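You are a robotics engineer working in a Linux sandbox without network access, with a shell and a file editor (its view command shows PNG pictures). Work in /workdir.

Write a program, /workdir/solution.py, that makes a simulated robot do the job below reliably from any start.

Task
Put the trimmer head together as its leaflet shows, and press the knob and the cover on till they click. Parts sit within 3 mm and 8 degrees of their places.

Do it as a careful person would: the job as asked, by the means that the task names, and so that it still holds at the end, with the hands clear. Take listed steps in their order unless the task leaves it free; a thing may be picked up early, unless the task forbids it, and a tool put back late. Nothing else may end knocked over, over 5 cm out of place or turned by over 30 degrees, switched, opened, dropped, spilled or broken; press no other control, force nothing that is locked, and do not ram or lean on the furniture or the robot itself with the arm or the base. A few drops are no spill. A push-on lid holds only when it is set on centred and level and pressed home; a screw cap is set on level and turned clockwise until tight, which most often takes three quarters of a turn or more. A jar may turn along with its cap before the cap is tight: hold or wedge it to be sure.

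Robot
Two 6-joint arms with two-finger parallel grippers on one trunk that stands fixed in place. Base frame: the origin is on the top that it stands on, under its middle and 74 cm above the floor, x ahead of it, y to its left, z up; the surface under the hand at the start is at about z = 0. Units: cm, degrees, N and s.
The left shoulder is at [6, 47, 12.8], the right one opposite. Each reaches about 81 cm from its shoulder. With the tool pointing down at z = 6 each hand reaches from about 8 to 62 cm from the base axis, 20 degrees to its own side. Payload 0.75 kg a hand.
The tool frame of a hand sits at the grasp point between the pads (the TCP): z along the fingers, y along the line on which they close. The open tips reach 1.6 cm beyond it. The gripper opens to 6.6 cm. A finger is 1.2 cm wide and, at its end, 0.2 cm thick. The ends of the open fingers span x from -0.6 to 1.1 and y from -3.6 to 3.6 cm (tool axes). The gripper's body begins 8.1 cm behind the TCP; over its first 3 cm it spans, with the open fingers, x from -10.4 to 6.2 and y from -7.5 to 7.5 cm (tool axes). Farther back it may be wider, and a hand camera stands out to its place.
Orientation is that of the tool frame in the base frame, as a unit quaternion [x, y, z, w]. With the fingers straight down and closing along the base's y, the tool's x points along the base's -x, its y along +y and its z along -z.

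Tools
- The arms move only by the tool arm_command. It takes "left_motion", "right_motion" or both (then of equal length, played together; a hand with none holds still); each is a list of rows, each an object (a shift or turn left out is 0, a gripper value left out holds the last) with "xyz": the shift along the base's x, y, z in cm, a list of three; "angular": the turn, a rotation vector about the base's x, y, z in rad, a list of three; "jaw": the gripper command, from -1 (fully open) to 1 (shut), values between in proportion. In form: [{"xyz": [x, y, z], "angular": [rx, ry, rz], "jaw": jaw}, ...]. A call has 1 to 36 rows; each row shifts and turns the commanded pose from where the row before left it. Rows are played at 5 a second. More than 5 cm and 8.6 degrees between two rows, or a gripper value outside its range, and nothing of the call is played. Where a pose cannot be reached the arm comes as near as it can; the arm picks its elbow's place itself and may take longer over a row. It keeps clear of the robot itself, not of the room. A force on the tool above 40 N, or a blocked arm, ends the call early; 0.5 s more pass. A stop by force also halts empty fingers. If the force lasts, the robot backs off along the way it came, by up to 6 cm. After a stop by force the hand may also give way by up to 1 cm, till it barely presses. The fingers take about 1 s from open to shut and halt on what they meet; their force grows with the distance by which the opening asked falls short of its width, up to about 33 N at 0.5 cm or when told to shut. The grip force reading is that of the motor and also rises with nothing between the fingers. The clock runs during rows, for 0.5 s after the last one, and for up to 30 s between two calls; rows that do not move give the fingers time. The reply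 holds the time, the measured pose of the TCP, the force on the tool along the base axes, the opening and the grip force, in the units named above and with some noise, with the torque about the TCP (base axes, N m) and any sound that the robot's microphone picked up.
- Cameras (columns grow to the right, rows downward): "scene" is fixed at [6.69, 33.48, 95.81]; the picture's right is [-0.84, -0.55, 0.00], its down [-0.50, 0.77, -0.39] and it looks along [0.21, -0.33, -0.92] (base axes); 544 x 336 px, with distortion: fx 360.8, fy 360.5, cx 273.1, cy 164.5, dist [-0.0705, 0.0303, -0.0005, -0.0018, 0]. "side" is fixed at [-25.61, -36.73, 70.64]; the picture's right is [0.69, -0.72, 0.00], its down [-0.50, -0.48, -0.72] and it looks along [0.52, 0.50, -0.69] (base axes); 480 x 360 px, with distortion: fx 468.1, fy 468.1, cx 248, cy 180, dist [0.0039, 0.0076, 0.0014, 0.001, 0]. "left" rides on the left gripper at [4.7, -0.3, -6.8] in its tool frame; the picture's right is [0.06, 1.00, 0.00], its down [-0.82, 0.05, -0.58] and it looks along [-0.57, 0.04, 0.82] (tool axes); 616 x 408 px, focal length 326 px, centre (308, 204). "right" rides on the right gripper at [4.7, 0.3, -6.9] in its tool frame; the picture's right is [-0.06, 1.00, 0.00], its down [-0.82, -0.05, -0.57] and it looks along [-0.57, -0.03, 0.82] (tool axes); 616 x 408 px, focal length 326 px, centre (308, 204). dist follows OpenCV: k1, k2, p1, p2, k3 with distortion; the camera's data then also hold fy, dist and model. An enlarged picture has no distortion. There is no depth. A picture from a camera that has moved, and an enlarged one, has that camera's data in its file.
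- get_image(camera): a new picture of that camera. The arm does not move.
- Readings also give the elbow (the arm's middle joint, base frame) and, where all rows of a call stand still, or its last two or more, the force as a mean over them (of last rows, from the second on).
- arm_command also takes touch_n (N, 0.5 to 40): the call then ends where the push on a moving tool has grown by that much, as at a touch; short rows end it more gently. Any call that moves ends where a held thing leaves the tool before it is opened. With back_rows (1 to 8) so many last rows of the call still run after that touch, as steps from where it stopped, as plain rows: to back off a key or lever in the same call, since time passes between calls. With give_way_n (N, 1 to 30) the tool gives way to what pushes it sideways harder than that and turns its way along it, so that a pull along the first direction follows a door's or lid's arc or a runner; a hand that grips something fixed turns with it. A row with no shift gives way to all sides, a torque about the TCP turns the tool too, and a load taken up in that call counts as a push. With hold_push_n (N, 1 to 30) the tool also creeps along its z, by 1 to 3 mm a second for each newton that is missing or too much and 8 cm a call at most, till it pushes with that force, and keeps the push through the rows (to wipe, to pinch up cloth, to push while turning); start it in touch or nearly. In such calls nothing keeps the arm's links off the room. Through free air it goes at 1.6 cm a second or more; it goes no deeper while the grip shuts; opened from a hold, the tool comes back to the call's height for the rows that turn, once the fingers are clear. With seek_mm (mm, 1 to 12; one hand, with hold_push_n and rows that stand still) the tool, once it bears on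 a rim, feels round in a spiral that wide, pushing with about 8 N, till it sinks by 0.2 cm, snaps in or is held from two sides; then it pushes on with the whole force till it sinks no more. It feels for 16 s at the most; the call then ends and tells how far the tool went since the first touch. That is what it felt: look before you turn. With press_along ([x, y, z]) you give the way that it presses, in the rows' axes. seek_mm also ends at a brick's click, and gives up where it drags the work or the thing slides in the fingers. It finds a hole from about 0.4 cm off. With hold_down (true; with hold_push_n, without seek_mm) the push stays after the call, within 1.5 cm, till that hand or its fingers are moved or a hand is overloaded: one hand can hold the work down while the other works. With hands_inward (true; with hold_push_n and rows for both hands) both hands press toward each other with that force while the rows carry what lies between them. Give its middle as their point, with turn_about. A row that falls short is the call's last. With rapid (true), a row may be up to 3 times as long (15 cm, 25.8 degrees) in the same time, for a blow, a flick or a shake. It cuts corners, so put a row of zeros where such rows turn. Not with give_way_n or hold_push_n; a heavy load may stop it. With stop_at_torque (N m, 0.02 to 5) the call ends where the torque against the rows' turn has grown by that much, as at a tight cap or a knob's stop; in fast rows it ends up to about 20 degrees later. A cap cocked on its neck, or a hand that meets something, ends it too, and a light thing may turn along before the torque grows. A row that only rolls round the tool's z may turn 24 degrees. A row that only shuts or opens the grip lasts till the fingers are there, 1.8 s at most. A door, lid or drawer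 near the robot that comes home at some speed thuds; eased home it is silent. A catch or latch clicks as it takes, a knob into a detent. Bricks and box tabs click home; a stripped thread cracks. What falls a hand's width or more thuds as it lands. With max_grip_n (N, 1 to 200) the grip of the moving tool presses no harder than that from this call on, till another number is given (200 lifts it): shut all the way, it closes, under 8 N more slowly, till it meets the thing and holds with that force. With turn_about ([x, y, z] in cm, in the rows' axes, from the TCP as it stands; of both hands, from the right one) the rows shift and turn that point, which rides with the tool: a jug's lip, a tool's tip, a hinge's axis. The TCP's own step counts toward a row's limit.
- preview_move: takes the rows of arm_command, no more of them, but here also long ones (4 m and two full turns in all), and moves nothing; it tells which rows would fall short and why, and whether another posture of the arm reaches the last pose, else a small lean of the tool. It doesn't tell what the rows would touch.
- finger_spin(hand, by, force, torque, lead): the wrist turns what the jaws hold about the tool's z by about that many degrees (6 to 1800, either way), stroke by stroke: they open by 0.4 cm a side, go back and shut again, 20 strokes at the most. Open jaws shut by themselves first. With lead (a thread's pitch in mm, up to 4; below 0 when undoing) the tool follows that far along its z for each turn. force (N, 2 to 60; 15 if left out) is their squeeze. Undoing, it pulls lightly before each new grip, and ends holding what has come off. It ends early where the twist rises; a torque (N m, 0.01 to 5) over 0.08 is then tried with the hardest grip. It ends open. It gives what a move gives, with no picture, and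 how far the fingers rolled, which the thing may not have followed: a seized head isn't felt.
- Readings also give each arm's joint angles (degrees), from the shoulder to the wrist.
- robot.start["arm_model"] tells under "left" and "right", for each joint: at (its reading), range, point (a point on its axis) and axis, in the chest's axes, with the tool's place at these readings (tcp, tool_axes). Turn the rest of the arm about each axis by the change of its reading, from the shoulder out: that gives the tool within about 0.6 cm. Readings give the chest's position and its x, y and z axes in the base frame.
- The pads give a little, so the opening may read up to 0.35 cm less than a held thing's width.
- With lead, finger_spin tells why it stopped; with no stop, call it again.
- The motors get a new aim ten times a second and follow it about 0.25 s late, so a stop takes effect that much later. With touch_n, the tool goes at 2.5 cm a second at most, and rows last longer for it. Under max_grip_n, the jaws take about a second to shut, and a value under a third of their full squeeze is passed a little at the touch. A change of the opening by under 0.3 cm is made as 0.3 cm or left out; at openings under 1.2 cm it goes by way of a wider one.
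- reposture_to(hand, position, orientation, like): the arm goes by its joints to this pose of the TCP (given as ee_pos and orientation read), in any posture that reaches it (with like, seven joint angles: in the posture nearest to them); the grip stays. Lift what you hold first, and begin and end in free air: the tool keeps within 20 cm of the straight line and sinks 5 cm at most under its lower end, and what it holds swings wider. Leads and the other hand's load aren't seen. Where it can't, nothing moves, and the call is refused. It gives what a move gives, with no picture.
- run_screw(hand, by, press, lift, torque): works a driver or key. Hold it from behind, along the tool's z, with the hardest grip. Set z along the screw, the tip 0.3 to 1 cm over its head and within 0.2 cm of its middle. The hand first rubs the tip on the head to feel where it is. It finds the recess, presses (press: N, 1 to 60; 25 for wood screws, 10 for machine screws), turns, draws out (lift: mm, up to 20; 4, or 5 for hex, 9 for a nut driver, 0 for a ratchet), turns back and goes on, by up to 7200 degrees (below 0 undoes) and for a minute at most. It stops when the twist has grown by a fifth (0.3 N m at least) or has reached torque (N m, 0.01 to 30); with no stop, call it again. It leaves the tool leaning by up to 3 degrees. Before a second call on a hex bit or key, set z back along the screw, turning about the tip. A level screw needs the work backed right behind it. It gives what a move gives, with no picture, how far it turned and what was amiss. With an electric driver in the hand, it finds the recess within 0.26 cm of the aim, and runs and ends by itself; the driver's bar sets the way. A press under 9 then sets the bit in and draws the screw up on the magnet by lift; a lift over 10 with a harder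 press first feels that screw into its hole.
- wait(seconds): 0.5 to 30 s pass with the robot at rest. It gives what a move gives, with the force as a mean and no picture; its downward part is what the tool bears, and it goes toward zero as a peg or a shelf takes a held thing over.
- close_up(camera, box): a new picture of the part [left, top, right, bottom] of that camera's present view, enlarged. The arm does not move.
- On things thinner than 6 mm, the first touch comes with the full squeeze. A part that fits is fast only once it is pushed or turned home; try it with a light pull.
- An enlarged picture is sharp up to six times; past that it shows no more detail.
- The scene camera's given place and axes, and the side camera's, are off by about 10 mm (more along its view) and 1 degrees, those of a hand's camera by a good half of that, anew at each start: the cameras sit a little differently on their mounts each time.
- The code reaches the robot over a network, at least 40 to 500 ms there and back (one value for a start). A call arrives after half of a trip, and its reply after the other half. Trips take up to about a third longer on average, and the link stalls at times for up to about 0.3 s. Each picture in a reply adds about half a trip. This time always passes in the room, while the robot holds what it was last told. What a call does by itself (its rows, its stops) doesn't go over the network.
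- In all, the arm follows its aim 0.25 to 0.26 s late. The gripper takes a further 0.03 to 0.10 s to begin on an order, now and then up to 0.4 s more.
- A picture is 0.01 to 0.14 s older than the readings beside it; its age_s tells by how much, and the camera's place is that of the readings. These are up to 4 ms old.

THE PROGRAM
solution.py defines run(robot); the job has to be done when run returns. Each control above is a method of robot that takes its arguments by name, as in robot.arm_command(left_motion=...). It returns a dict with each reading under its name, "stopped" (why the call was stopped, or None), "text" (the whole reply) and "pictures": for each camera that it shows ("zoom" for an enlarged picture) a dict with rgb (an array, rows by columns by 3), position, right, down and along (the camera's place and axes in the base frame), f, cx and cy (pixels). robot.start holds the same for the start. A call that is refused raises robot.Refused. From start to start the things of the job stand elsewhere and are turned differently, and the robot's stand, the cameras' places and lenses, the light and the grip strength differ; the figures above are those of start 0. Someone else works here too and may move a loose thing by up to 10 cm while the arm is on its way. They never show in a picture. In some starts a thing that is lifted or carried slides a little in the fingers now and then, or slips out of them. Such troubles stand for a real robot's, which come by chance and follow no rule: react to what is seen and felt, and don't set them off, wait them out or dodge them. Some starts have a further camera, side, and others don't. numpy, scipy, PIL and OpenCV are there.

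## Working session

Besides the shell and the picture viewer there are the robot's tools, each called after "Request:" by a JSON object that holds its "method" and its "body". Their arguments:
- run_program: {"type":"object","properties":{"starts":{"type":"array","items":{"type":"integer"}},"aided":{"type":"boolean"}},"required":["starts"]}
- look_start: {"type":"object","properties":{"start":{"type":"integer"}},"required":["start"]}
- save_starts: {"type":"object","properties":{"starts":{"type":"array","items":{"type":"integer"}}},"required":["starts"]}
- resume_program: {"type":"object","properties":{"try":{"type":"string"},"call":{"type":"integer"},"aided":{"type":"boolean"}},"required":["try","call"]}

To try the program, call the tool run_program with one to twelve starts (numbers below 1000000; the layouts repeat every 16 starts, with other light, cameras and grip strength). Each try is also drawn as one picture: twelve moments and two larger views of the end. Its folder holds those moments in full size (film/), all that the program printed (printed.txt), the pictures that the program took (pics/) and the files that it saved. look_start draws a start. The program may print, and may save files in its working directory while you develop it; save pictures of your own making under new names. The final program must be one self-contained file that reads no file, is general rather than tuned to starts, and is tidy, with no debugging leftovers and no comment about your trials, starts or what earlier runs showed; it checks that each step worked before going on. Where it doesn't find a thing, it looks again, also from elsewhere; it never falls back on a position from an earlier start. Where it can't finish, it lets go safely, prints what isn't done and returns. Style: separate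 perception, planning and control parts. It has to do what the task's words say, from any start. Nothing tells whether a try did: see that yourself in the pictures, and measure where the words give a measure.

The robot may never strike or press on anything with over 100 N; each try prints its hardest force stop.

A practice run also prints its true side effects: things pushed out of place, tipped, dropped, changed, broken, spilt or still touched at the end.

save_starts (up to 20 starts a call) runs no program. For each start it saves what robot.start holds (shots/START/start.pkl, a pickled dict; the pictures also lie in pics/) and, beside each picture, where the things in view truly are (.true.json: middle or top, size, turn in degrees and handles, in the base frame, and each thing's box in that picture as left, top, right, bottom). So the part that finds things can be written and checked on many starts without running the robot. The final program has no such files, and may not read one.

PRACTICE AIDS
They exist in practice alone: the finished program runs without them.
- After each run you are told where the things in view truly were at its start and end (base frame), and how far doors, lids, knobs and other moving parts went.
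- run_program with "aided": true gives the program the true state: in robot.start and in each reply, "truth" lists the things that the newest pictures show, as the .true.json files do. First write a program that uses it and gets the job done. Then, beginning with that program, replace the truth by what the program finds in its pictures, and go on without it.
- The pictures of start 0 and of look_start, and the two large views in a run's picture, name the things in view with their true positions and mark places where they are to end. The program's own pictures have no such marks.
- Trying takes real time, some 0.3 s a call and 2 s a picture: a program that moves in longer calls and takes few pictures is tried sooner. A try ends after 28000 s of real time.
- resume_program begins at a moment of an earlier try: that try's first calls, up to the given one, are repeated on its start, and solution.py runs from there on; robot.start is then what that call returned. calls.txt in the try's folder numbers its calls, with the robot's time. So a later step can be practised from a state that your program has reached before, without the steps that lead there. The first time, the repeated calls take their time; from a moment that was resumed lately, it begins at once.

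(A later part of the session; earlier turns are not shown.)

```bash
cd /workdir && cat src/h_bench.py src/i_arm.py
```

```text
# ----------------------------------------------------------------------------
# Planning
# ----------------------------------------------------------------------------

class Part:
    """A part that lies loose at `rest`, sits in the housing at `seat`, or, with neither, is held or yet to be found."""

    def __init__(self, kind, housing=None):
        self.kind, self.housing = kind, housing
        self.rest = self.seat = self.last = None
        self.searches, self.tried = 0, []

    def lies(self, place):
        """Notes where it rests, and takes it to stand flat on the top if it nearly does."""
        flat = tilt_of(place) < 1.6 * DEG and abs(place[2, 3]) < 0.2
        self.rest, self.seat = upright(*place[:2, 3], 0, yaw_of(place)) if flat else place, None
        self.last, self.searches = apply(place, self.kind.middle), 0

    @property
    def place(self):
        if self.seat is None:
            return self.rest
        return None if self.housing.rest is None else self.housing.rest @ self.seat


class Bench:
    """What is known of the things on the bench."""

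    POST = np.array([(0, 6, 0, 10), (0, 3.5, 0, 80)], float)
    ARM_BASE = np.array([(0, 10.9, 0, 8), (0, 8.8, 0, 18)], float)

    def __init__(self, shoulders):
        self.housing = Part(HOUSING)
        self.parts = [self.housing] + [Part(kind, self.housing) for kind, _ in STEPS]
        self.fixtures = [(np.eye(4), self.POST)] + [(upright(*at[:2]), self.ARM_BASE) for at in shoulders]
        self.leaflet, self.bumps = None, np.zeros((0, 2))

    @property
    def seated(self):
        return [part for part in self.parts if part.seat is not None]

    @property
    def missing(self):
        return [part for part in self.parts if part.seat is None and part.rest is None]

    def loose(self, kind):
        return [part for part in self.parts if part.kind is kind and part.rest is not None]

    def steps_left(self):
        return [(kind, seat) for kind, seat in STEPS
                if not any(part.kind is kind and norm(part.seat[:2, 3] - seat[:2, 3]) < 2 for part in self.seated)]

    def shape_of(self, part):
        """A part's shape, the housing's together with all that sits in it."""
        if part is not self.housing:
            return part.kind.shape
        shape = Shape()
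        for kind, place in [(HOUSING, np.eye(4))] + [(other.kind, other.seat) for other in self.seated]:
            shape.add(kind.shape, place)
        return shape

    def others(self, part):
        """The parts in known places, less this one and what sits in it."""
        return [other for other in self.parts if other.place is not None and other is not part
                and not (part is self.housing and other.seat is not None)]

    def around(self, point, part=None):
        """The kinds and poses of the other parts near a point."""
        return [(other.kind, other.place) for other in self.others(part) if norm(other.place[:3, 3] - point) < 16]

    def vacant(self, point, eye):
        """Whether an eye sees a point of the top rather than something that is known."""
        line = point + np.outer(np.arange(0, 45, 1.5), unit(eye[:3, 3] - point))
        return self.gaps(line)[1:].min() > 0.5

    def gaps(self, points, skip=None):
        """How far each point is from the top, the leaflet and each other thing: a row for each thing."""
        rows = [points[:, 2]]
        if self.leaflet is not None:
            x, y, z = apply(inv(self.leaflet), points).T
            rows.append(np.max([(LEAFLET_SLOPE * z - x) / np.hypot(1, LEAFLET_SLOPE), np.abs(y) - LEAFLET_HALF_WIDTH,
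                                z - LEAFLET_HEIGHT, x - 20], axis=0) - 0.7)
        for place, bulk in self.fixtures + [(part.place, part.kind.bulk) for part in self.others(skip)]:
            x, y, z = apply(inv(place), points).T[:, :, None]
            inner, outer, foot, top = bulk.T
            across = np.maximum(np.where(inner > 0, inner - np.hypot(x, y), -np.inf), np.hypot(x, y) - outer)
            along = np.maximum(foot - z, z - top)
            outside = np.hypot(np.maximum(across, 0), np.maximum(along, 0))
            rows.append((outside + np.minimum(np.maximum(across, along), 0)).min(1))
        return np.array(rows)


def hand_down(yaw, lean=(0, 0)):
    """The tool's axes with the fingers down, turned by yaw, and then leant about the base's x and y."""
    return rot([*lean, 0]) @ rot(UP * yaw) @ np.diag([-1.0, 1, -1])


def ranked(options):
    """Options of the form (cost, ...), the cheapest first and without the impossible ones."""
    return sorted((option for option in options if np.isfinite(option[0])), key=lambda option: option[0])


class Planner:
    """Chooses arms, grasps, viewpoints and ways that the arms can reach and that keep clear of things."""

    RELAY = 7.0

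    def __init__(self, bench, arms):
        self.bench, self.arms = bench, arms

    def cost(self, arm, tool, hull, skip=None, rise=0.0, room=0.1, margin=1.0):
        """How awkward a pose is, from which the tool must be able to rise by `rise`."""
        angles = arm.angles_for(tool, margin) if lean_of(tool) < 62 * DEG else None
        above = arm.angles_for(raised(tool, rise), margin) if rise and angles is not None else angles
        if above is None:
            return np.inf
        gaps = self.bench.gaps(apply(tool, hull), skip).min(1)
        if gaps.min() < room:
            return np.inf
        stretch = max(0.0, 45 * DEG - above[2]) / (12 * DEG)
        return ((lean_of(tool) / 0.22) ** 2 + (angles[5] / 1.8) ** 2 + stretch ** 2
                + 1.5 * (np.maximum(room + 1.8 - gaps[1:], 0) ** 2).sum())

    def outlooks(self, arm, point, distance, slant=25 * DEG, room=2.5, sways=(0,)):
        """Poses in which the hand's camera sees a point from a distance, `slant` off the tool's axis."""
        out = point[:2] - arm.chain.shoulder[:2]
        bearing = np.arctan2(out[1], out[0])
        ray = np.array([-np.sin(slant), 0, np.cos(slant)])
        hull, options = hand_hull(WIDEST), []
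        for yaw, reach, sway in itertools.product(np.arange(-150, 151, 30), (-20, 0, 15, 30, 45), sways):
            turn = hand_down(bearing + yaw * DEG, polar(reach * DEG, bearing - np.pi / 2) + polar(sway * DEG, bearing))
            tool = pose(point - turn @ (arm.calibration.mount[:3, 3] + distance * ray), turn)
            oblique = np.arccos(-(turn @ ray)[2])
            options.append((self.cost(arm, tool, hull, room=room) + (oblique / 0.4) ** 2, tool))
        return ranked(options)

    def outlook(self, point, distances, arms=None, **how):
        """The best arm and pose for a look at a point, from the first distance that allows one."""
        for distance in distances:
            for _, arm, tool in ranked((cost, arm, tool) for arm in arms or self.arms
                                       for cost, tool in self.outlooks(arm, point, distance, **how)[:1]):
                return arm, tool
        return None, None

    def picks(self, part):
        """Each arm's best poses for each grasp of a loose part."""
        options, rise, skip = [], part.kind.height / 2 + 2, None if part is self.bench.housing else part
        for arm, grasp in itertools.product(self.arms, part.kind.grasps):
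            hull, extra = hand_hull(grasp.opening), grasp.cost + 1.5 * part.tried.count((arm, grasp))
            tools = [part.rest @ alike @ inv(grasp.hold) for alike in part.kind.alike]
            options += ranked((self.cost(arm, tool, hull, skip, rise) + extra, arm, grasp, tool) for tool in tools)[:2]
        return ranked(options)

    def seating(self, arm, kind, hold, width, seat, held=False):
        """The cost of fitting a part that is held like this, and its best pose in the housing's frame.

        A hold that is only planned must leave a margin for how it will turn out.
        """
        hull, options = hand_hull(width), []
        lean, room, margin = (45 * DEG, -0.25, 0.0) if held else (kind.lean + DEG, 0.05, 1.0)
        for alike in kind.alike:
            tools = [self.bench.housing.rest @ seat @ alike @ upright(0, 0, 0, turn) @ inv(hold)
                     for turn in {min(kind.turns), max(kind.turns)}]
            if lean_of(tools[0]) < lean:
                cost = max(self.cost(arm, tool, hull, None, kind.entry + 2.5, room, margin) for tool in tools)
                options.append((cost, seat @ alike))
        return (ranked(options) or [(np.inf, None)])[0]

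    def fitters(self, kind, seat):
        """The arms that can fit a part well, and the most that fitting it may cost before a relay is better."""
        level = [grasp for grasp in kind.grasps if lean_of(grasp.hold) < kind.lean + DEG and not grasp.cost]
        costs = [min(self.seating(arm, kind, grasp.hold, grasp.width, seat)[0] for grasp in level) for arm in self.arms]
        most = min(costs) + self.RELAY
        return [arm for arm, cost in zip(self.arms, costs) if cost < most - 1], most

    def stagings(self, part, fitters):
        """Free places on the bench that one of these arms reaches with ease, the best first."""
        x, y = (axis.ravel() for axis in np.meshgrid(np.arange(12, 50, 1.5), np.arange(-36, 36.1, 1.5)))
        spots = lifted(np.column_stack([x, y]), 1.0)
        free = self.bench.gaps(spots, part)[1:].min(0)
        if len(self.bench.bumps):
            free = np.minimum(free, np.linalg.norm(spots[:, None, :2] - self.bench.bumps, axis=2).min(1) + 1)
        free -= part.kind.radius
        extent = 5.0 if part.kind is HOUSING else 0.0
        strain = np.min([self.strain(arm, spots, extent) for arm in fitters], axis=0)
        costs = strain + np.maximum(4.5 - free, 0) ** 2 + np.linalg.norm(spots - self.bench.housing.last, axis=1) / 15
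        return [(cost, spot[:2]) for cost, spot in ranked(zip(np.where(free > 1.5, costs, np.inf), spots))]

    @staticmethod
    def strain(arm, spots, extent):
        out = spots[:, :2] - arm.chain.shoulder[:2]
        reach = np.linalg.norm(out, axis=1)
        swing = np.abs(np.arctan2(out[:, 1], out[:, 0])) + extent / reach
        beyond = np.max([reach + extent - 51, 28 - reach + extent, (swing - 66 * DEG) * reach, 0 * reach], axis=0)
        return np.where(beyond < 6, (beyond / 3) ** 2, np.inf)

    def staging(self, arm, part, hold, opening, fitters, keep_off=0.0):
        """Where a held part can be stood upright for one of these arms to take it on; None if nowhere."""
        hull, options = hand_hull(opening), []
        stands = [spin @ alike for spin in spins(12) for alike in part.kind.alike if alike[0, 0] > 0.999]
        steep = min(lean_of(stand @ inv(hold)) for stand in stands) - 35 * DEG
        reached = [option for option in self.stagings(part, fitters)
                   if norm(option[1] - arm.chain.shoulder[:2]) < 58 + 20 * np.sin(steep + 35 * DEG)
                   and norm(option[1] - self.bench.housing.last[:2]) >= keep_off]
        for cost, spot in reached[:60:2]:
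            for stand in stands:
                place = upright(*spot) @ stand
                if steep > 0:
                    place = self.tipped(part.kind, place, place @ inv(hold), min(steep, 18 * DEG))
                options.append((cost + self.cost(arm, place @ inv(hold), hull, part, 2.5), place))
        return (ranked(options) or [(np.inf, None)])[0][1]

    def refuge(self, arm):
        """Where to put a load down again: where it was taken from, if that is still fit for it."""
        load, housing = arm.load, self.bench.housing
        hull, home = hand_hull(load.width + 1.4), upright(*load.origin[:2, 3])
        keep_off = load.part.kind.radius + HOUSING.radius + (10.5 if housing.rest is None else 1)
        if norm(home[:2, 3] - housing.last[:2]) > keep_off:
            places = [home @ spin @ inv(home) @ load.origin for spin in spins(12)]
            for _, place in ranked((self.cost(arm, place @ inv(load.hold), hull, rise=2), place) for place in places):
                return place
        return self.staging(arm, load.part, load.hold, load.width + 1.4, [arm], keep_off)

    @staticmethod
    def tipped(kind, place, tool, angle):
        """A part's pose on the edge of its foot, tipped so that the tool leans less."""
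        tipped = pose(place[:3, 3], rot(unit(np.cross(tool[:3, 2], -UP)) * angle) @ place[:3, :3])
        return raised(tipped, -apply(tipped, kind.hull)[:, 2].min())

    def routes(self, part, seat, fitters, most):
        """The picks of a part from which it can go on, to its seat or else by way of a staging place."""
        options = []
        for cost, arm, grasp, tool in self.picks(part):
            onward = np.inf if seat is None or grasp.cost else self.seating(arm, part.kind, grasp.hold, grasp.width, seat)[0]
            options.append((cost + min(onward, most), arm, grasp, tool, onward < most))
        for _, arm, grasp, tool, direct in ranked(options):
            if direct or self.staging(arm, part, grasp.hold, grasp.opening, fitters) is not None:
                yield arm, grasp, tool, direct

    def way(self, arm, goal, hull, skip=None):
        """The joint angles at the corners of the lowest way to a pose that keeps its distance from all things."""
        def gaps(angles):
            return self.bench.gaps(apply(arm.calibration.tool(angles), hull), skip).min(1)

        def above(angles, height):
            tool = arm.calibration.tool(angles)
            rise = height - apply(tool, hull)[:, 2].min()
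            inward = unit((arm.chain.shoulder - tool[:3, 3]) * (1, 1, 0))
            higher = (arm.angles_for(pose(UP * rise + inward * back) @ tool, 0.5) for back in range(20) if rise > 0.3)
            return next((other for other in higher if other is not None), angles)

        start, end = arm.angles, arm.solve(goal)
        need, options = np.minimum(np.minimum(gaps(start), gaps(end)), 2.0) - 0.2, []
        for height in (0, 3.5, 5, 6.5, 8.5, 11, 15, 20, 28):
            corners = [start, above(start, height), above(end, height), end]
            path = [angles for a, b in zip(corners, corners[1:]) for angles in arm.between(a, b, 1.8)]
            options.append((max((need - gaps(angles)).max() for angles in path), corners))
            if options[-1][0] <= 0:
                break
        corners = ranked(options)[0][1]
        return [b for a, b in zip(corners, corners[1:]) if b is not a]


# ----------------------------------------------------------------------------
# Control
# ----------------------------------------------------------------------------

class Setback(Exception):
    """Something went otherwise than planned; the job looks again and goes on."""


class Blocked(Setback):
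    """An arm met something, or couldn't go where it was sent."""


class Stuck(Exception):
    """The job can't go on."""


class Load:
    """A part in the fingers, with its pose in the tool's frame and the place that it was taken from."""

    def __init__(self, part, hold, width):
        self.part, self.hold, self.width, self.origin = part, hold, width, part.rest


class Arm:
    """Moves one arm so that its tool truly gets where it should, in spite of the joints' friction."""

    GRAIN = np.radians([0.2, 0.25, 0.25, 0, 0, 0])
    STIFFNESS = np.array([4300, 26500, 22700, 1040, 3700, 1040])
    LOW, HIGH = np.radians([-75, -41, 22, -82, 18, -164]), np.radians([75, 69, 168, 82, 124, 164])
    MARGIN = np.radians([1.5, 2, 8, 2, 2, 4])
    FLICK = np.radians([0, 0, 0, 0, 0, 1.5])

    def __init__(self, robot, side):
        self.robot, self.side, self.chain = robot, side, Chain(robot.start, side)
        self.take(robot.start)
        self.sounds, self.refused, self.load = [], [], None
        self.aim = self.angles + self.sag(self.angles)
        tool = self.chain.at(self.aim)
        plumb = self.chain.solve(pose(tool[:3, 3], hand_down(yaw_of(tool[:3, :3] @ hand_down(0)))))
        if lean_of(tool) < 3 * DEG and plumb is not None:
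            self.aim = plumb
        told = Picture(robot.start["pictures"][side]).told
        self.calibration = Calibration(self.chain, inv(self.chain.at(self.angles)) @ told)

    def take(self, reply):
        self.reply, self.angles = reply, self.chain.read(reply, self.side)
        self.opening = reply[self.side + "_gripper_width"]

    @property
    def tool(self):
        return self.calibration.tool(self.angles)

    def hull(self, opening=None):
        """Points all over the hand and what it holds, in the tool's frame."""
        hand = hand_hull(max(self.opening, opening or 0))
        return hand if self.load is None else np.vstack([hand, apply(self.load.hold, self.load.part.kind.hull)])

    @staticmethod
    def lever(angles):
        """How far the wrist is from the shoulder, seen from above."""
        return 30.6 * np.sin(angles[1] + 0.195) + 30 * np.sin(angles[1] + angles[2])

    def sag(self, angles):
        """How far the aim must lie above the joints to bear the arm's weight."""
        return np.radians([0, 0.3 - 0.031 * self.lever(angles), -0.55, 0, 0, 0])

    def lag(self, angles):
        """How far the aim must lead the joints to overcome their friction."""
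        return np.radians([0.25, max(0.013 * self.lever(angles), 0.3), 0.32, 0, 0, 0])

    def angles_for(self, tool, margin=1.0):
        """The joint angles for a pose, if it lies within the arm's range by a margin."""
        angles, spare = self.calibration.angles(tool), margin * self.MARGIN
        if angles is None or (angles < self.LOW + spare).any() or (angles > self.HIGH - spare).any():
            return None
        return None if any(np.abs(angles - other).max() < 8 * DEG for other in self.refused) else angles

    def between(self, a, b, pace, easing=False):
        """Joint angles from a to b, with the wrist going steadily round the shoulder."""
        chain, zeros = self.chain, self.calibration.zeros
        x, y, z = np.transpose([apply(chain.at(angles + zeros), chain.wrist) - chain.shoulder for angles in (a, b)])
        first, last = np.column_stack([np.hypot(x, y), np.arctan2(y, x), z])
        length = max(norm((last - first) * (1, first[0], 1)), norm(gap(chain.at(a), chain.at(b))[:3]))
        count = int((1.3 if easing else 1) * max(length / pace, np.abs(b - a).max() / 0.13)) + 1
        shares, path = np.arange(1, count + 1) / count, []
        for share in np.sin(shares * np.pi / 2) if easing else shares:
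            blend, (radius, bearing, height) = a + share * (b - a), first + share * (last - first)
            turn = chain.at(blend + zeros)[:3, :3]
            angles = chain.solve(pose(chain.shoulder + np.r_[polar(radius, bearing), height] - turn @ chain.wrist, turn))
            path.append(blend if angles is None else blend + wrap(angles - zeros - blend))
        return path

    def play(self, aims, opening=None, **options):
        """Sends joint aims as rows."""
        rows = []
        for aim in aims:
            step = gap(self.chain.at(self.aim), self.chain.at(aim))
            pieces = int(max(norm(step[:3]) / 4.9, norm(step[3:]) / 0.145)) + 1
            rows += [{"xyz": (step[:3] / pieces).tolist(), "angular": (step[3:] / pieces).tolist()}] * pieces
            self.aim = aim
        if opening is not None:
            rows[0] = dict(rows[0], jaw=float(np.clip(1 - 2 * opening / WIDEST, -1, 1)))
        for first in range(0, len(rows), 36):
            self.take(self.robot.arm_command(**{self.side + "_motion": rows[first:first + 36]}, **options))
            self.sounds += re.findall(r"heard: (.*)", self.reply["text"])
            if self.load and self.opening < self.load.width - 0.4:
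                self.lose()
            if self.reply["stopped"] or "out of reach" in self.reply["text"]:
                self.aim = self.angles + self.sag(self.angles)
                raise Blocked(f"the {self.side} arm stopped: {self.reply['stopped'] or 'out of reach'}")

    def lose(self):
        """Notes that the load has left the fingers."""
        load, self.load = self.load, None
        load.part.last, load.part.searches = apply(self.tool, TIP), 1
        self.aim = self.angles + self.sag(self.angles)
        raise Setback(f"the {load.part.kind.name} slipped out of the fingers")

    def follow(self, path, opening=None, free=True):
        """Takes the joints along a path, each led by as much as its friction holds it back.

        Rows are steps, so the robot's aim is known only by reckoning; in free air, what the joints miss corrects it.
        """
        steps = np.diff([self.angles, *path], axis=0)
        ways = np.sign(steps) * (np.abs(steps).sum(0) > self.GRAIN)
        aims = [angles + self.sag(angles) + self.lag(angles) * way for angles, way in zip(path, ways)]
        self.play(aims + [aims[-1] + self.FLICK, aims[-1]], opening)
        if free:
            telling = np.r_[np.abs(ways[-1, :3]), 1, 1, 1]
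            self.aim = self.aim - 0.35 * telling * np.clip(path[-1] - self.angles, -2.5 * DEG, 2.5 * DEG)

    def travel(self, corners, pace=3.5, opening=None, free=True):
        legs = zip([self.angles] + corners, corners)
        self.follow([angles for a, b in legs for angles in self.between(a, b, pace, easing=True)], opening, free)

    def solve(self, target):
        angles = self.calibration.angles(target)
        if angles is None:
            raise Setback(f"a pose is beyond the {self.side} arm")
        return angles

    def go(self, target, pace, opening=None, free=True):
        self.travel([self.solve(target)], pace, opening, free)

    def rise(self, height, pace=0.8):
        """Goes straight up, or as nearly so as the arm's length allows."""
        inward = unit((self.chain.shoulder - self.tool[:3, 3]) * (1, 1, 0))
        targets = [pose(height * (UP + inward * back)) @ self.tool for back in np.arange(0, 1.5, 0.1)]
        self.go(next((target for target in targets if self.angles_for(target, 0) is not None), targets[0]), pace)

    def trimmed(self, target, point):
        """Angles for a pose, with the wrist making up for steps too small for the large joints."""
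        goal = self.solve(target)
        stuck = np.where(np.abs(goal - self.angles) > self.GRAIN, 0, self.angles - goal)
        jacobian = self.chain.jacobian(goal, point)[[0, 1, 5]]
        return goal + stuck - np.r_[0, 0, 0, np.linalg.lstsq(jacobian[:, 3:], jacobian @ stuck, rcond=None)[0]]

    def miss(self, target, point=TIP):
        return apply(target, point) - apply(self.tool, point)

    def settle(self, target, point=TIP, within=0.1, height=0.25, tries=8, free=True):
        """Corrects till a point of the tool is where the pose has it."""
        for _ in range(tries):
            miss = self.miss(target, point)
            if norm(miss[:2]) < within and abs(miss[2]) < height:
                break
            self.follow([self.trimmed(target, point)], free=free)

    def press(self, target, point, force):
        """Pushes straight down at a point of the tool, by aiming each joint beyond the pose as its spring needs."""
        angles = self.solve(target)
        torques = -force * self.chain.jacobian(angles, point)[2]
        aim = angles + self.sag(angles) + torques / self.STIFFNESS + self.lag(angles) * np.clip(torques / 50, -1, 1)
        self.play([self.aim + share * (aim - self.aim) for share in (0.34, 0.67, 1, 1)])

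    def jaws(self, opening, force=200):
        self.play([self.aim] * 6, opening, max_grip_n=force)
```

```bash
cd /workdir && cat src/j_scout.py
```

```text
class Scout:
    """Takes the cameras to where they can find the parts, and keeps the bench's record up to date."""

    GRID = [(x, y * side, 1.0) for x, y in [(28, 0), (30, 22), (42, 0), (14, 12), (44, 24), (16, 32), (30, 42), (4, 24), (54, 12),
                                            (48, 44)] for side in (1, -1)]
    DISTANCES = [(32, 26, 20, 40), (27, 33, 21, 40), (22, 28, 36)]

    def __init__(self, robot):
        self.robot = robot
        self.arms = [Arm(robot, side) for side in ("left", "right")]
        self.bench = Bench([arm.chain.shoulder for arm in self.arms])
        self.planner = Planner(self.bench, self.arms)
        self.survey = Survey([arm.calibration for arm in self.arms])
        self.fixed = [camera for camera in ("scene", "side") if camera in robot.start["pictures"]]
        self.charts, self.calibrated = [], False

    def park(self, arm):
        goal = pose(np.r_[arm.chain.shoulder[:2] + (22, 0), 28], hand_down(0))
        if norm(gap(arm.tool, goal)[:3]) > 5:
            arm.travel(self.planner.way(arm, goal, arm.hull()))

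    def move(self, arm, goal, opening=None, skip=None, pace=3.5):
        for other in self.arms:
            if other is not arm:
                self.park(other)
        corners = self.planner.way(arm, goal, arm.hull(opening), skip)
        try:
            arm.travel(corners, pace, opening)
        except Blocked:
            arm.refused.append(corners[-1])
            raise

    def look_at(self, point, distances, arms=None, **how):
        """A sight of a point from the best place that an arm reaches, or None."""
        arm, tool = self.planner.outlook(point, distances, arms, **how)
        if arm is None:
            return None
        self.move(arm, tool, WIDEST)
        return Sight(arm)

    def overview(self):
        """Looks at the bench with the fixed cameras, the arms out of their way."""
        for arm in self.arms:
            self.park(arm)
        pictures = [Picture(self.robot.get_image(camera=camera)["pictures"][camera]) for camera in self.fixed]
        self.charts = [Chart(picture, picture.told) for picture in pictures]
        self.bench.bumps = self.charts[0].bumps()

    def patches(self, chart, colour):
        return [point for point in chart.patches(colour) if self.bench.vacant(point, chart.eye)]

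    def leads(self, parts):
        """Points to look at for missing parts: where they last were, where their colours show, then everywhere."""
        yield from [part.last * (1, 1, 0) + UP for part in parts if part.last is not None]
        if all(part.place is not None for part in parts):
            return
        self.overview()
        for rank in range(6):
            for chart, colour in itertools.product(self.charts, dict.fromkeys(part.kind.colour for part in parts)):
                if any(part.rest is None and part.kind.colour == colour for part in parts):
                    yield from self.patches(chart, colour)[rank:rank + 1]
        yield from np.array(self.GRID)

    def sweep(self, parts, distances, arms=None):
        """Sights of one lead after another, till these parts are found."""
        sights = []
        for point in self.leads(parts):
            if all(part.place is not None for part in parts):
                return
            ring = point + lifted(polar(5.0, np.arange(8) * np.pi / 4), 0)
            if not any(sight.shows(ring).all() and norm(point - sight.eye[:3, 3]) < 42 for sight in sights):
                sight = self.look_at(point, distances, arms, slant=15 * DEG)
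                if sight:
                    sights.append(sight)
                    yield sight

    def prepare(self):
        """Finds the leaflet and the housing, and learns from the housing how the arms' readings err."""
        for arm in self.arms:
            self.survey.add(arm.calibration, None, Sight(arm).fit_fingers())
        self.overview()
        self.bench.leaflet = find_leaflet(self.charts)
        first = self.spot_housing()
        arms = sorted(self.arms, key=lambda arm: arm.side != first.side)
        stays = [self.calibrate(arm, 5) for arm in arms]
        for arm in arms:
            if self.survey.merge(*stays[-2:]):
                break
            stays.append(self.calibrate(arm, 2))
        self.bench.housing.lies(stays[-1].level)
        self.measure_leaflet()
        self.calibrated = True

    def spot_housing(self, arms=None):
        """Finds the housing with a camera whose pose is known but roughly, and gives the sight that showed it."""
        housing = self.bench.housing
        housing.rest = None
        for distances in self.DISTANCES:
            for sight in self.sweep([housing], distances, arms):
                for point in self.patches(sight.chart(), HOUSING.colour)[:3]:
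                    fit = self.fit_housing(sight, upright(*point[:2]), 3.0)
                    if fit:
                        housing.lies(Stay(fit.found).level)
                        return sight
        raise Stuck("the housing is nowhere to be seen")

    @staticmethod
    def fit_housing(sight, guess, doubt):
        guesses = [raised(guess, z) for z in ((-1.5, -0.5, 0.5, 1.5) if doubt > 2 else (0,))]
        fit = sight.find(HOUSING, guesses, doubt, UNKNOWN, any_turn=doubt > 2)
        return fit if fit.share > 0.62 and fit.count > 100 else None

    def calibrate(self, arm, count):
        """Looks at the housing with the wrist in postures as different as may be, and gives its latest stay."""
        housing, used, stay, views = self.bench.housing, [], None, []
        for _ in range(count + 7):
            views = views or [(cost, tool, arm.angles_for(tool)) for distance in (19, 25, 32, 40) for cost, tool
                              in self.planner.outlooks(arm, housing.last, distance, 18 * DEG, 4, (-15, 0, 15))]
            if not views:
                break
            _, tool, angles = max(views, key=lambda view: -view[0] / 12 + min(
                [norm((view[2] - other) * (1, 1, 1, 2, 2, 0.7)) for other in used], default=0))
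            used.append(angles)
            self.move(arm, tool, WIDEST)
            sight = Sight(arm)
            fit = self.fit_housing(sight, stay.place, 1.5) if stay else self.fit_housing(sight, housing.rest, 4.5)
            if fit is None:
                self.spot_housing([arm])
                stay, views, count = None, [], count + bool(stay)
                continue
            stay = stay or Stay(fit.found)
            fit.place = min((fit.place @ alike for alike in HOUSING.alike),
                            key=lambda place: norm(gap(sight.eye @ place, stay.place)[3:]))
            self.survey.add(arm.calibration, sight.angles, fit, stay)
            housing.lies(stay.level)
            count -= 1
            if count == 0:
                return stay
        raise Setback(f"the {arm.side} hand's camera doesn't get to see the housing")

    def measure_leaflet(self):
        """Looks at the corners of the leaflet's foot from near by."""
        rough = self.bench.leaflet
        points = np.array([(44, 15, 0), (44, -15, 0)]) if rough is None else apply(
            rough, [(0, side * (LEAFLET_HALF_WIDTH - 4), 0) for side in (-1, 1)])
        sights = [self.look_at(point, (32, 38), slant=15 * DEG, room=4) for point in points]
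        found = find_leaflet([sight.chart() for sight in sights if sight])
        if rough is None or found is not None and norm(found[:3, 3] - rough[:3, 3]) < 8:
            self.bench.leaflet = found

    def scan(self, sight):
        """Notes the missing parts that a sight shows on the bench."""
        bench, chart = self.bench, sight.chart()
        for colour in dict.fromkeys(part.kind.colour for part in bench.missing):
            kinds = list(dict.fromkeys(part.kind for part in bench.parts if part.kind.colour == colour))
            ring = lifted(polar(kinds[0].radius, np.arange(12) * np.pi / 6), 0)
            for point in self.patches(chart, colour)[:6]:
                wanted = [part for part in bench.missing if part.kind in kinds]
                if not wanted or norm(point - sight.eye[:3, 3]) > 48 or sight.shows(point + ring).mean() < 0.8:
                    continue
                fit = sight.identify(point, kinds, bench.around(point), {HOUSING: bench.shape_of(bench.housing)},
                                     any(part.searches > 1 for part in wanted))
                for part in wanted:
                    if fit and fit.kind is part.kind and bench.vacant(apply(fit.found, part.kind.middle), sight.eye):
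                        part.lies(fit.found)

    def rummage(self, part):
        """Looks for a missing part in and on the housing."""
        bench, housing, kind = self.bench, self.bench.housing, part.kind
        sight = self.look_at(housing.last, (21, 25, 30), slant=15 * DEG)
        if sight is None:
            return
        self.measure(sight, housing, 1.2)
        others, fits = bench.around(housing.last, part), []
        for seat in (seat for other, seat in bench.steps_left() if other is kind):
            guesses = [housing.rest @ raised(seat, z) @ spin for z in (0, kind.entry / 2, kind.entry)
                       for spin in kind.standing((0, 0))]
            fits.append(sight.find(kind, guesses, 1.2, PROPPED, others, any_turn=True))
        for point in apply(housing.rest, lifted(polar(2.9, np.arange(8) * np.pi / 4), 1.4)) if kind.radius < 2 else ():
            fits.append(sight.identify(point, [kind], others, {}, True, floor=0.4))
        fits = [fit for fit in fits if fit and fit.share > CERTAIN and fit.count >= ENOUGH
                and all(norm(fit.found[:3, 3] - place[:3, 3]) > 0.7 or other.radius > 3 for other, place in others)]
        if fits:
            part.lies(max(fits, key=lambda fit: fit.evidence).found)

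    def seek(self):
        """Looks for the missing parts that it hasn't yet given up on; tells whether there were any."""
        bench = self.bench
        parts = [part for part in bench.missing if part.searches < len(self.DISTANCES)]
        distances = self.DISTANCES[min((part.searches for part in parts), default=0)]
        for part in parts:
            part.searches += 1
            if part.searches > 1 and part.last is not None and bench.housing.rest is not None:
                self.rummage(part)
        for sight in self.sweep(parts, distances):
            self.scan(sight)
        return bool(parts)

    def sits(self, arm, part):
        """Tells whether a part shows in its seat."""
        housing = self.bench.housing
        for distances in ((21, 25, 30), (17, 28, 34)):
            sight = self.look_at(housing.last, distances, [arm], slant=15 * DEG)
            if sight and self.measure(sight, housing, 1.2, any_turn=True):
                fit = sight.find(part.kind, [part.place], 0.1, SEATED, self.bench.around(housing.last, part))
                off, ray = gap(part.place, fit.found), unit(housing.last - sight.eye[:3, 3])
                if fit.share > SURE and norm(np.cross(off[:3], ray)) < 0.25 and norm(off[:3]) < 0.7 and norm(off[3:5]) < 7 * DEG:
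                    return True
        return False

    def measure(self, sight, part, doubt, load=None, any_turn=False):
        """Measures a resting part anew; tells whether it is still there, or gives None if it is hidden."""
        others = self.bench.around(part.last, part) + ([(load.part.kind, sight.tool @ load.hold)] if load else [])
        spread = TRACKED if part.rest[2, 3] == 0 else PROPPED
        fit = sight.find(part.kind, [part.rest], doubt, spread, others, self.bench.shape_of(part), any_turn=any_turn)
        if fit.count < ENOUGH * (2 if part.kind is HOUSING else 1):
            return None
        if fit.share > SURE:
            part.lies(fit.found)
        return fit.share > SURE

    def measure_hold(self, sight, load):
        """Measures how a part lies in the fingers, in which it may have slid; tells whether it is still there."""
        kind, known = load.part.kind, sight.tool @ load.hold
        others = self.bench.around(known[:3, 3])
        swung = [known @ pose(turn=rot(load.hold[1, :3] * lean * DEG)) for lean in (0, -12, 12)]
        slid_fit = sight.find(kind, swung, 0.7, HELD, others)
        fit = sight.find(kind, [known], 0.05, HELD, others, picture=slid_fit.picture)
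        fit = slid_fit if slid_fit.share > fit.share + 0.04 else fit
        if fit.share < SURE - 0.1:
            return False
        load.hold = inv(sight.tool) @ fit.found
        return True
```

```bash
cd /workdir && cat src/k_job.py; cat exp/dbg.py; cat mk.sh
```

```text
class Job:
    """Puts the trimmer head together step by step, and takes up a step again when it goes wrong."""

    PECKS = [(0, 0), (0, 0), (0, 0.06), (0, -0.06), (0.06, 0), (-0.06, 0), (0.05, 0.1), (-0.05, -0.1), (-0.1, 0.05), (0.1, -0.05)]
    PUSHES = (8, 14, 19, 24, 28, 32)
    GRIP, PATIENCE = 15, 24

    def __init__(self, robot):
        self.robot, self.scout = robot, Scout(robot)
        self.arms, self.bench, self.planner = self.scout.arms, self.scout.bench, self.scout.planner

    def run(self):
        troubled = False
        for _ in range(self.PATIENCE):
            try:
                if troubled:
                    self.recover()
                if not self.scout.calibrated:
                    self.scout.prepare()
                while self.bench.steps_left():
                    self.advance()
                break
            except (Setback, self.robot.Refused) as setback:
                print("Taking a step up again:", setback)
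                troubled = True
            except Stuck as reason:
                print("Giving up:", reason)
                break
        self.withdraw()
        left = [kind.name for kind, _ in self.bench.steps_left()]
        print("Not fitted: " + ", ".join(left) if left else "The trimmer head is together.")

    def advance(self):
        """Fits the next part, or moves it or the housing to where it can be fitted."""
        bench, planner = self.bench, self.planner
        if self.scout.seek():
            return
        kind, seat = bench.steps_left()[0]
        if bench.housing.rest is None or not bench.loose(kind):
            raise Stuck(f"the {kind.name if bench.housing.rest is not None else 'housing'} is nowhere to be seen")
        fitters, most = planner.fitters(kind, seat)
        if not fitters:
            part, seat, fitters, most = bench.housing, None, self.arms, 0
        else:
            part = min(bench.loose(kind), key=lambda part: min(norm(part.last - arm.chain.shoulder) for arm in fitters))
        route = next(planner.routes(part, seat, fitters, most), None)
        if route is None or not route[3]:
            self.scout.overview()
            route = next(planner.routes(part, seat, fitters, most), None)
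        if route is None:
            part.rest = None
            raise Setback(f"there is no way to take the {part.kind.name}")
        arm, grasp, tool, direct = route
        part.tried.append((arm, grasp))
        self.take(arm, part, grasp, tool)
        if direct:
            part.seat = self.fit(arm, seat)
            if not self.scout.sits(arm, part):
                part.seat, part.searches = None, 1
                raise Setback(f"the {kind.name} is not in its seat")
        else:
            self.put(arm, planner.staging(arm, part, arm.load.hold, grasp.opening, fitters))

    def take(self, arm, part, grasp, tool):
        """Grasps a loose part and lifts it."""
        def look(doubt):
            if not self.scout.measure(Sight(arm), part, doubt):
                part.rest = None
                raise Setback(f"the {kind.name} is not where it was")
            return min((part.rest @ alike @ inv(grasp.hold) for alike in kind.alike), key=lambda other: norm(gap(tool, other)))

        kind = part.kind
        clear = apply(part.rest, kind.hull)[:, 2].max() + 1.0 - apply(tool, TIP)[2]
        for back in (7, 4, 2):
            far = raised(tool, clear) @ pose(-back * UP)
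            if np.isfinite(self.planner.cost(arm, far, hand_hull(WIDEST), part, room=1.0)):
                self.scout.move(arm, far, WIDEST)
                tool = look(1.5)
                break
        self.scout.move(arm, raised(tool, clear), grasp.opening, pace=2.0)
        arm.settle(raised(tool, clear), within=0.15)
        tool = look(0.8)
        arm.go(tool, 0.7)
        arm.settle(tool)
        look(0.4)
        arm.jaws(0, self.GRIP)
        if abs(arm.opening - grasp.width + 0.1) > 0.35 or not self.scout.measure(Sight(arm), part, 0.5):
            part.rest = None
            raise Setback(f"the {kind.name} is not in the fingers as it should be")
        arm.load, part.rest = Load(part, inv(arm.tool) @ part.rest, arm.opening), None
        self.lift(arm)

    def lift(self, arm, least=1.5):
        """Takes the hand straight up, till it and its load are clear of the housing."""
        points, housing = apply(arm.tool, arm.hull()), self.bench.housing
        over = np.linalg.norm(points[:, :2] - housing.last[:2], axis=1) < HOUSING.radius + 0.5
        top = max([HOUSING.height] + [part.seat[2, 3] + part.kind.height for part in self.bench.seated])
        arm.rise(max(least, top + 1 - points[over, 2].min(initial=np.inf)))

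    def watch(self, arm, doubt):
        """Looks at what the hand holds and, given how far off it may be, at the housing."""
        sight, housing = Sight(arm), self.bench.housing
        if not self.scout.measure_hold(sight, arm.load):
            raise Setback(f"the {arm.load.part.kind.name} is not seen in the fingers")
        if self.scout.measure(sight, housing, doubt, arm.load) is False:
            housing.rest = None
            raise Setback("the housing is not where it was")

    def peer(self, arm, above):
        """Looks at the housing from above it, or from beside that pose if the load is so wide as to hide it."""
        if arm.load.part.kind.radius > 3:
            asides = [above @ pose(polar(8.5, angle * DEG).tolist() + [0]) for angle in (90, -90, 60, -60)]
            options = ranked((self.planner.cost(arm, aside, arm.hull(), room=1) + norm(gap(arm.tool, aside)[:3]) / 4, aside)
                             for aside in asides)
            if options:
                self.scout.move(arm, options[0][1], pace=2.5)
                return self.watch(arm, 1.2)
        self.scout.move(arm, above, pace=2.5)
        self.watch(arm, 1.2)

    def fit(self, arm, seat):
        """Sets the held part into the housing and lets go; gives its pose there."""
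        def goal(rise, turn=0.0, shift=(0, 0)):
            return self.bench.housing.rest @ pose((*shift, rise)) @ seat @ upright(0, 0, 0, turn) @ inv(load.hold)

        def height():
            return (arm.tool @ load.hold)[2, 3] - seat[2, 3]

        def sink(shift):
            """Lowers the part; where it is held up, presses it lightly and tries its turns. Gives the last of them."""
            free = True
            for turn in kind.turns:
                stalled = False
                while not stalled:
                    before = height()
                    if free:
                        arm.go(goal(max(before - 0.45, -0.2), turn, shift), 0.15, free=False)
                    else:
                        arm.press(goal(before, turn, shift), load.hold[:3, 3], 3.5)
                    moved = before - height() > 0.15
                    stalled, free = not (moved or free), moved
                    if height() < (0.38 if stalled else 0.2):
                        return turn
            return turn

        load, kind, first = arm.load, arm.load.part.kind, arm.load.part.kind.turns[0]
        home = 0.6 if kind.clicks else kind.entry * 0.6
        seat = self.planner.seating(arm, kind, load.hold, load.width, seat, held=True)[1]
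        if seat is None:
            raise Setback(f"the {kind.name} can't be fitted as it is held")
        for attempt, shift in enumerate(self.PECKS):
            if attempt == 0 or kind.radius > 3 and attempt % 2 == 0:
                self.peer(arm, goal(kind.entry + 2.5, first))
                self.scout.move(arm, goal(kind.entry + 2.5, first), pace=2.5)
            arm.go(goal(kind.entry + 0.7, first), 0.6)
            arm.settle(goal(kind.entry + 0.7, first), load.hold[:3, 3])
            self.watch(arm, 0.5)
            arm.go(goal(kind.entry + 0.25, first, shift), 0.3)
            arm.settle(goal(kind.entry + 0.25, first, shift), load.hold[:3, 3], 0.04, 0.15, 10)
            turn = sink(shift)
            if height() < home:
                self.watch(arm, 0.5)
                if height() < home and self.push_home(arm, lambda: goal(height(), turn)):
                    self.let_go(arm)
                    return seat @ upright(0, 0, 0, turn)
            arm.go(raised(arm.tool, kind.entry + 0.5 - height()), 0.4, free=False)
        raise Setback(f"the {kind.name} does not go in")

    def push_home(self, arm, here):
        """Presses the held part down, a snap fit till it clicks; tells whether that worked."""
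        load, heard = arm.load, len(arm.sounds)
        if load.part.kind.clicks:
            arm.jaws(0)
        for force in self.PUSHES if load.part.kind.clicks else (3,):
            arm.press(here(), load.hold[:3, 3], force)
            if len(arm.sounds) > heard:
                break
        arm.press(here(), load.hold[:3, 3], 0)
        return len(arm.sounds) > heard or not load.part.kind.clicks

    def let_go(self, arm):
        load, arm.load = arm.load, None
        place = arm.tool @ load.hold
        load.part.last = apply(place, load.part.kind.middle)
        arm.jaws(min(load.width + 1.4, WIDEST))
        arm.rise(load.part.kind.highest(place) + 1.2 - apply(arm.tool, TIP)[2])

    def put(self, arm, place):
        """Stands the held part on the bench."""
        load = arm.load
        if place is None:
            place = load.part.kind.resting(load.origin[:3, 3], (arm.tool @ load.hold)[:3, :3])
        self.scout.move(arm, raised(place, 1.5) @ inv(load.hold), pace=2.5)
        self.scout.measure_hold(Sight(arm), load)
        arm.go(raised(place, 0.4) @ inv(load.hold), 0.5)
        arm.go(raised(place, -0.25) @ inv(load.hold), 0.2, free=False)
        self.let_go(arm)

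    def recover(self):
        """Gets the hands clear and empty."""
        for arm in self.arms:
            arm.jaws(0 if arm.load else min(arm.opening + 1.4, WIDEST), self.GRIP)
            if arm.load:
                self.lift(arm)
                self.put(arm, self.planner.refuge(arm))
            elif self.bench.housing.last is not None and apply(arm.tool, TIP)[2] < 9:
                self.lift(arm, 3)

    def withdraw(self):
        """Lets go of what is still held, and takes the hands away."""
        for action in [self.recover] * any(arm.load for arm in self.arms) + [partial(self.scout.park, arm) for arm in self.arms]:
            try:
                action()
            except (Setback, self.robot.Refused) as setback:
                print("Could not withdraw:", setback)


def run(robot):
    Job(robot).run()


import time, traceback
LIMIT = 1000; KEEP = []; CALLS = {'depth': 0}
def _wrap(cls, name, show):
    f = getattr(cls, name)
    def g(self, *a, **k):
        r = f(self, *a, **k); show(self, r, *a, **k); return r
    setattr(cls, name, g)
def _note(*a): print(f'[{len(LOG.log)}]', *a, file=NOTES); NOTES.flush()
def _find(s, fit, kind, guesses, doubt, spread, others=(), shape=None, picture=None, any_turn=False):
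    p = fit.picture; d = gap(guesses[0], fit.found)
    nm = [k for k in ('RESTING', 'PROPPED', 'TRACKED', 'UNKNOWN', 'HELD', 'SEATED') if globals()[k] is spread]
    _note(f'  find#{len(KEEP)} {s.side[0]} {kind.name} {nm[0][:4] if nm else ""} {fit.share:.2f} n{fit.count} at', fit.found[:3, 3], f'yaw {yaw_of(fit.found)/DEG:.1f} d', d[:3], (d[3:] / DEG).round(1))
    KEEP.append(dict(tag=str(len(KEEP)), kind=kind.name, shape=None if shape is None or shape is kind.shape else vars(shape), pic=dict(rgb=p.rgb, f=p.focal[0], cx=p.centre[0] + .5, cy=p.centre[1] + .5, position=np.zeros(3), right=[1, 0, 0], down=[0, 1, 0], along=[0, 0, 1]),
                     place=fit.place, eye=s.eye, screens=s.screens(others).astype(np.float32), share=fit.share, guesses=guesses, doubt=doubt, spread=spread, tool=s.tool))
_wrap(Sight, 'find', _find)
def _play(a, r, aims, opening=None, **o):
    if len(LOG.log) > LIMIT: raise RuntimeError('call limit')
    lo = '' if a.load is None else f' part {(a.tool @ a.load.hold)[:3, 3]} t{tilt_of(a.tool @ a.load.hold)/DEG:.1f} y{yaw_of(a.tool @ a.load.hold)/DEG:.1f}'
    _note(f'    {a.side[0]} {len(aims)}r tip', apply(a.tool, TIP), f'w{a.opening}', a.reply[a.side + '_contact_force'], lo, re.findall('heard.*', a.reply['text']) or '')
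_wrap(Arm, 'play', _play)
FOLLOW = []
_follow = Arm.follow
def _fo(a, path, opening=None, free=True):
    before, bias = a.angles, 0; _follow(a, path, opening, free)
    FOLLOW.append(dict(call=len(LOG.log), side=a.side, before=before, goal=path[-1], prev=path[-2] if len(path) > 1 else before, n=len(path), aim=a.aim, got=a.angles, bias=bias, free=free, load=a.load and a.load.part.kind.name))
Arm.follow = _fo
def _enter(cls, name):
    f = getattr(cls, name)
    def g(self, *a, **k):
        _note(name.upper(), *[getattr(x, 'side', None) or getattr(getattr(x, 'kind', None), 'name', '') for x in a], f'cpu {time.process_time():.0f}'); return f(self, *a, **k)
    setattr(cls, name, g)
for n in ('take', 'fit', 'put', 'recover', 'push_home', 'let_go', 'peer'): _enter(Job, n)
for n in ('prepare', 'calibrate', 'measure_leaflet', 'spot_housing', 'overview', 'scan', 'sits', 'rummage'): _enter(Scout, n)
_fl = find_leaflet
def find_leaflet(charts):
    r = _fl(charts); _note('LEAFLET', None if r is None else (apply(r, (9.65, 0, 0))[:2], round(yaw_of(r) / DEG - 90, 1))); return r
_init = Setback.__init__
Setback.__init__ = lambda s, m: (_init(s, m), _note('SETBACK', m))[0]
def run(robot):
    global LOG, NOTES
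    LOG = Logged(robot); NOTES = open('notes.txt', 'w'); job = Job(LOG)
    try: job.run()
    except Exception: print(traceback.format_exc()[-1500:])
    finally:
        print('calls', len(LOG.log), 'clock', job.arms[0].reply['clock'], 'cpu', round(time.process_time()), 'zeros', *[(a.calibration.zeros / DEG).round(1) for a in job.arms])
        LOG.save(keep=KEEP, follow=FOLLOW)
#!/bin/bash
cd /workdir; if [ -n "$1" ]; then cat src/*.py exp/log.py "$@" > solution.py; else cat src/*.py > solution.py; fi; python3 -m py_compile solution.py
```

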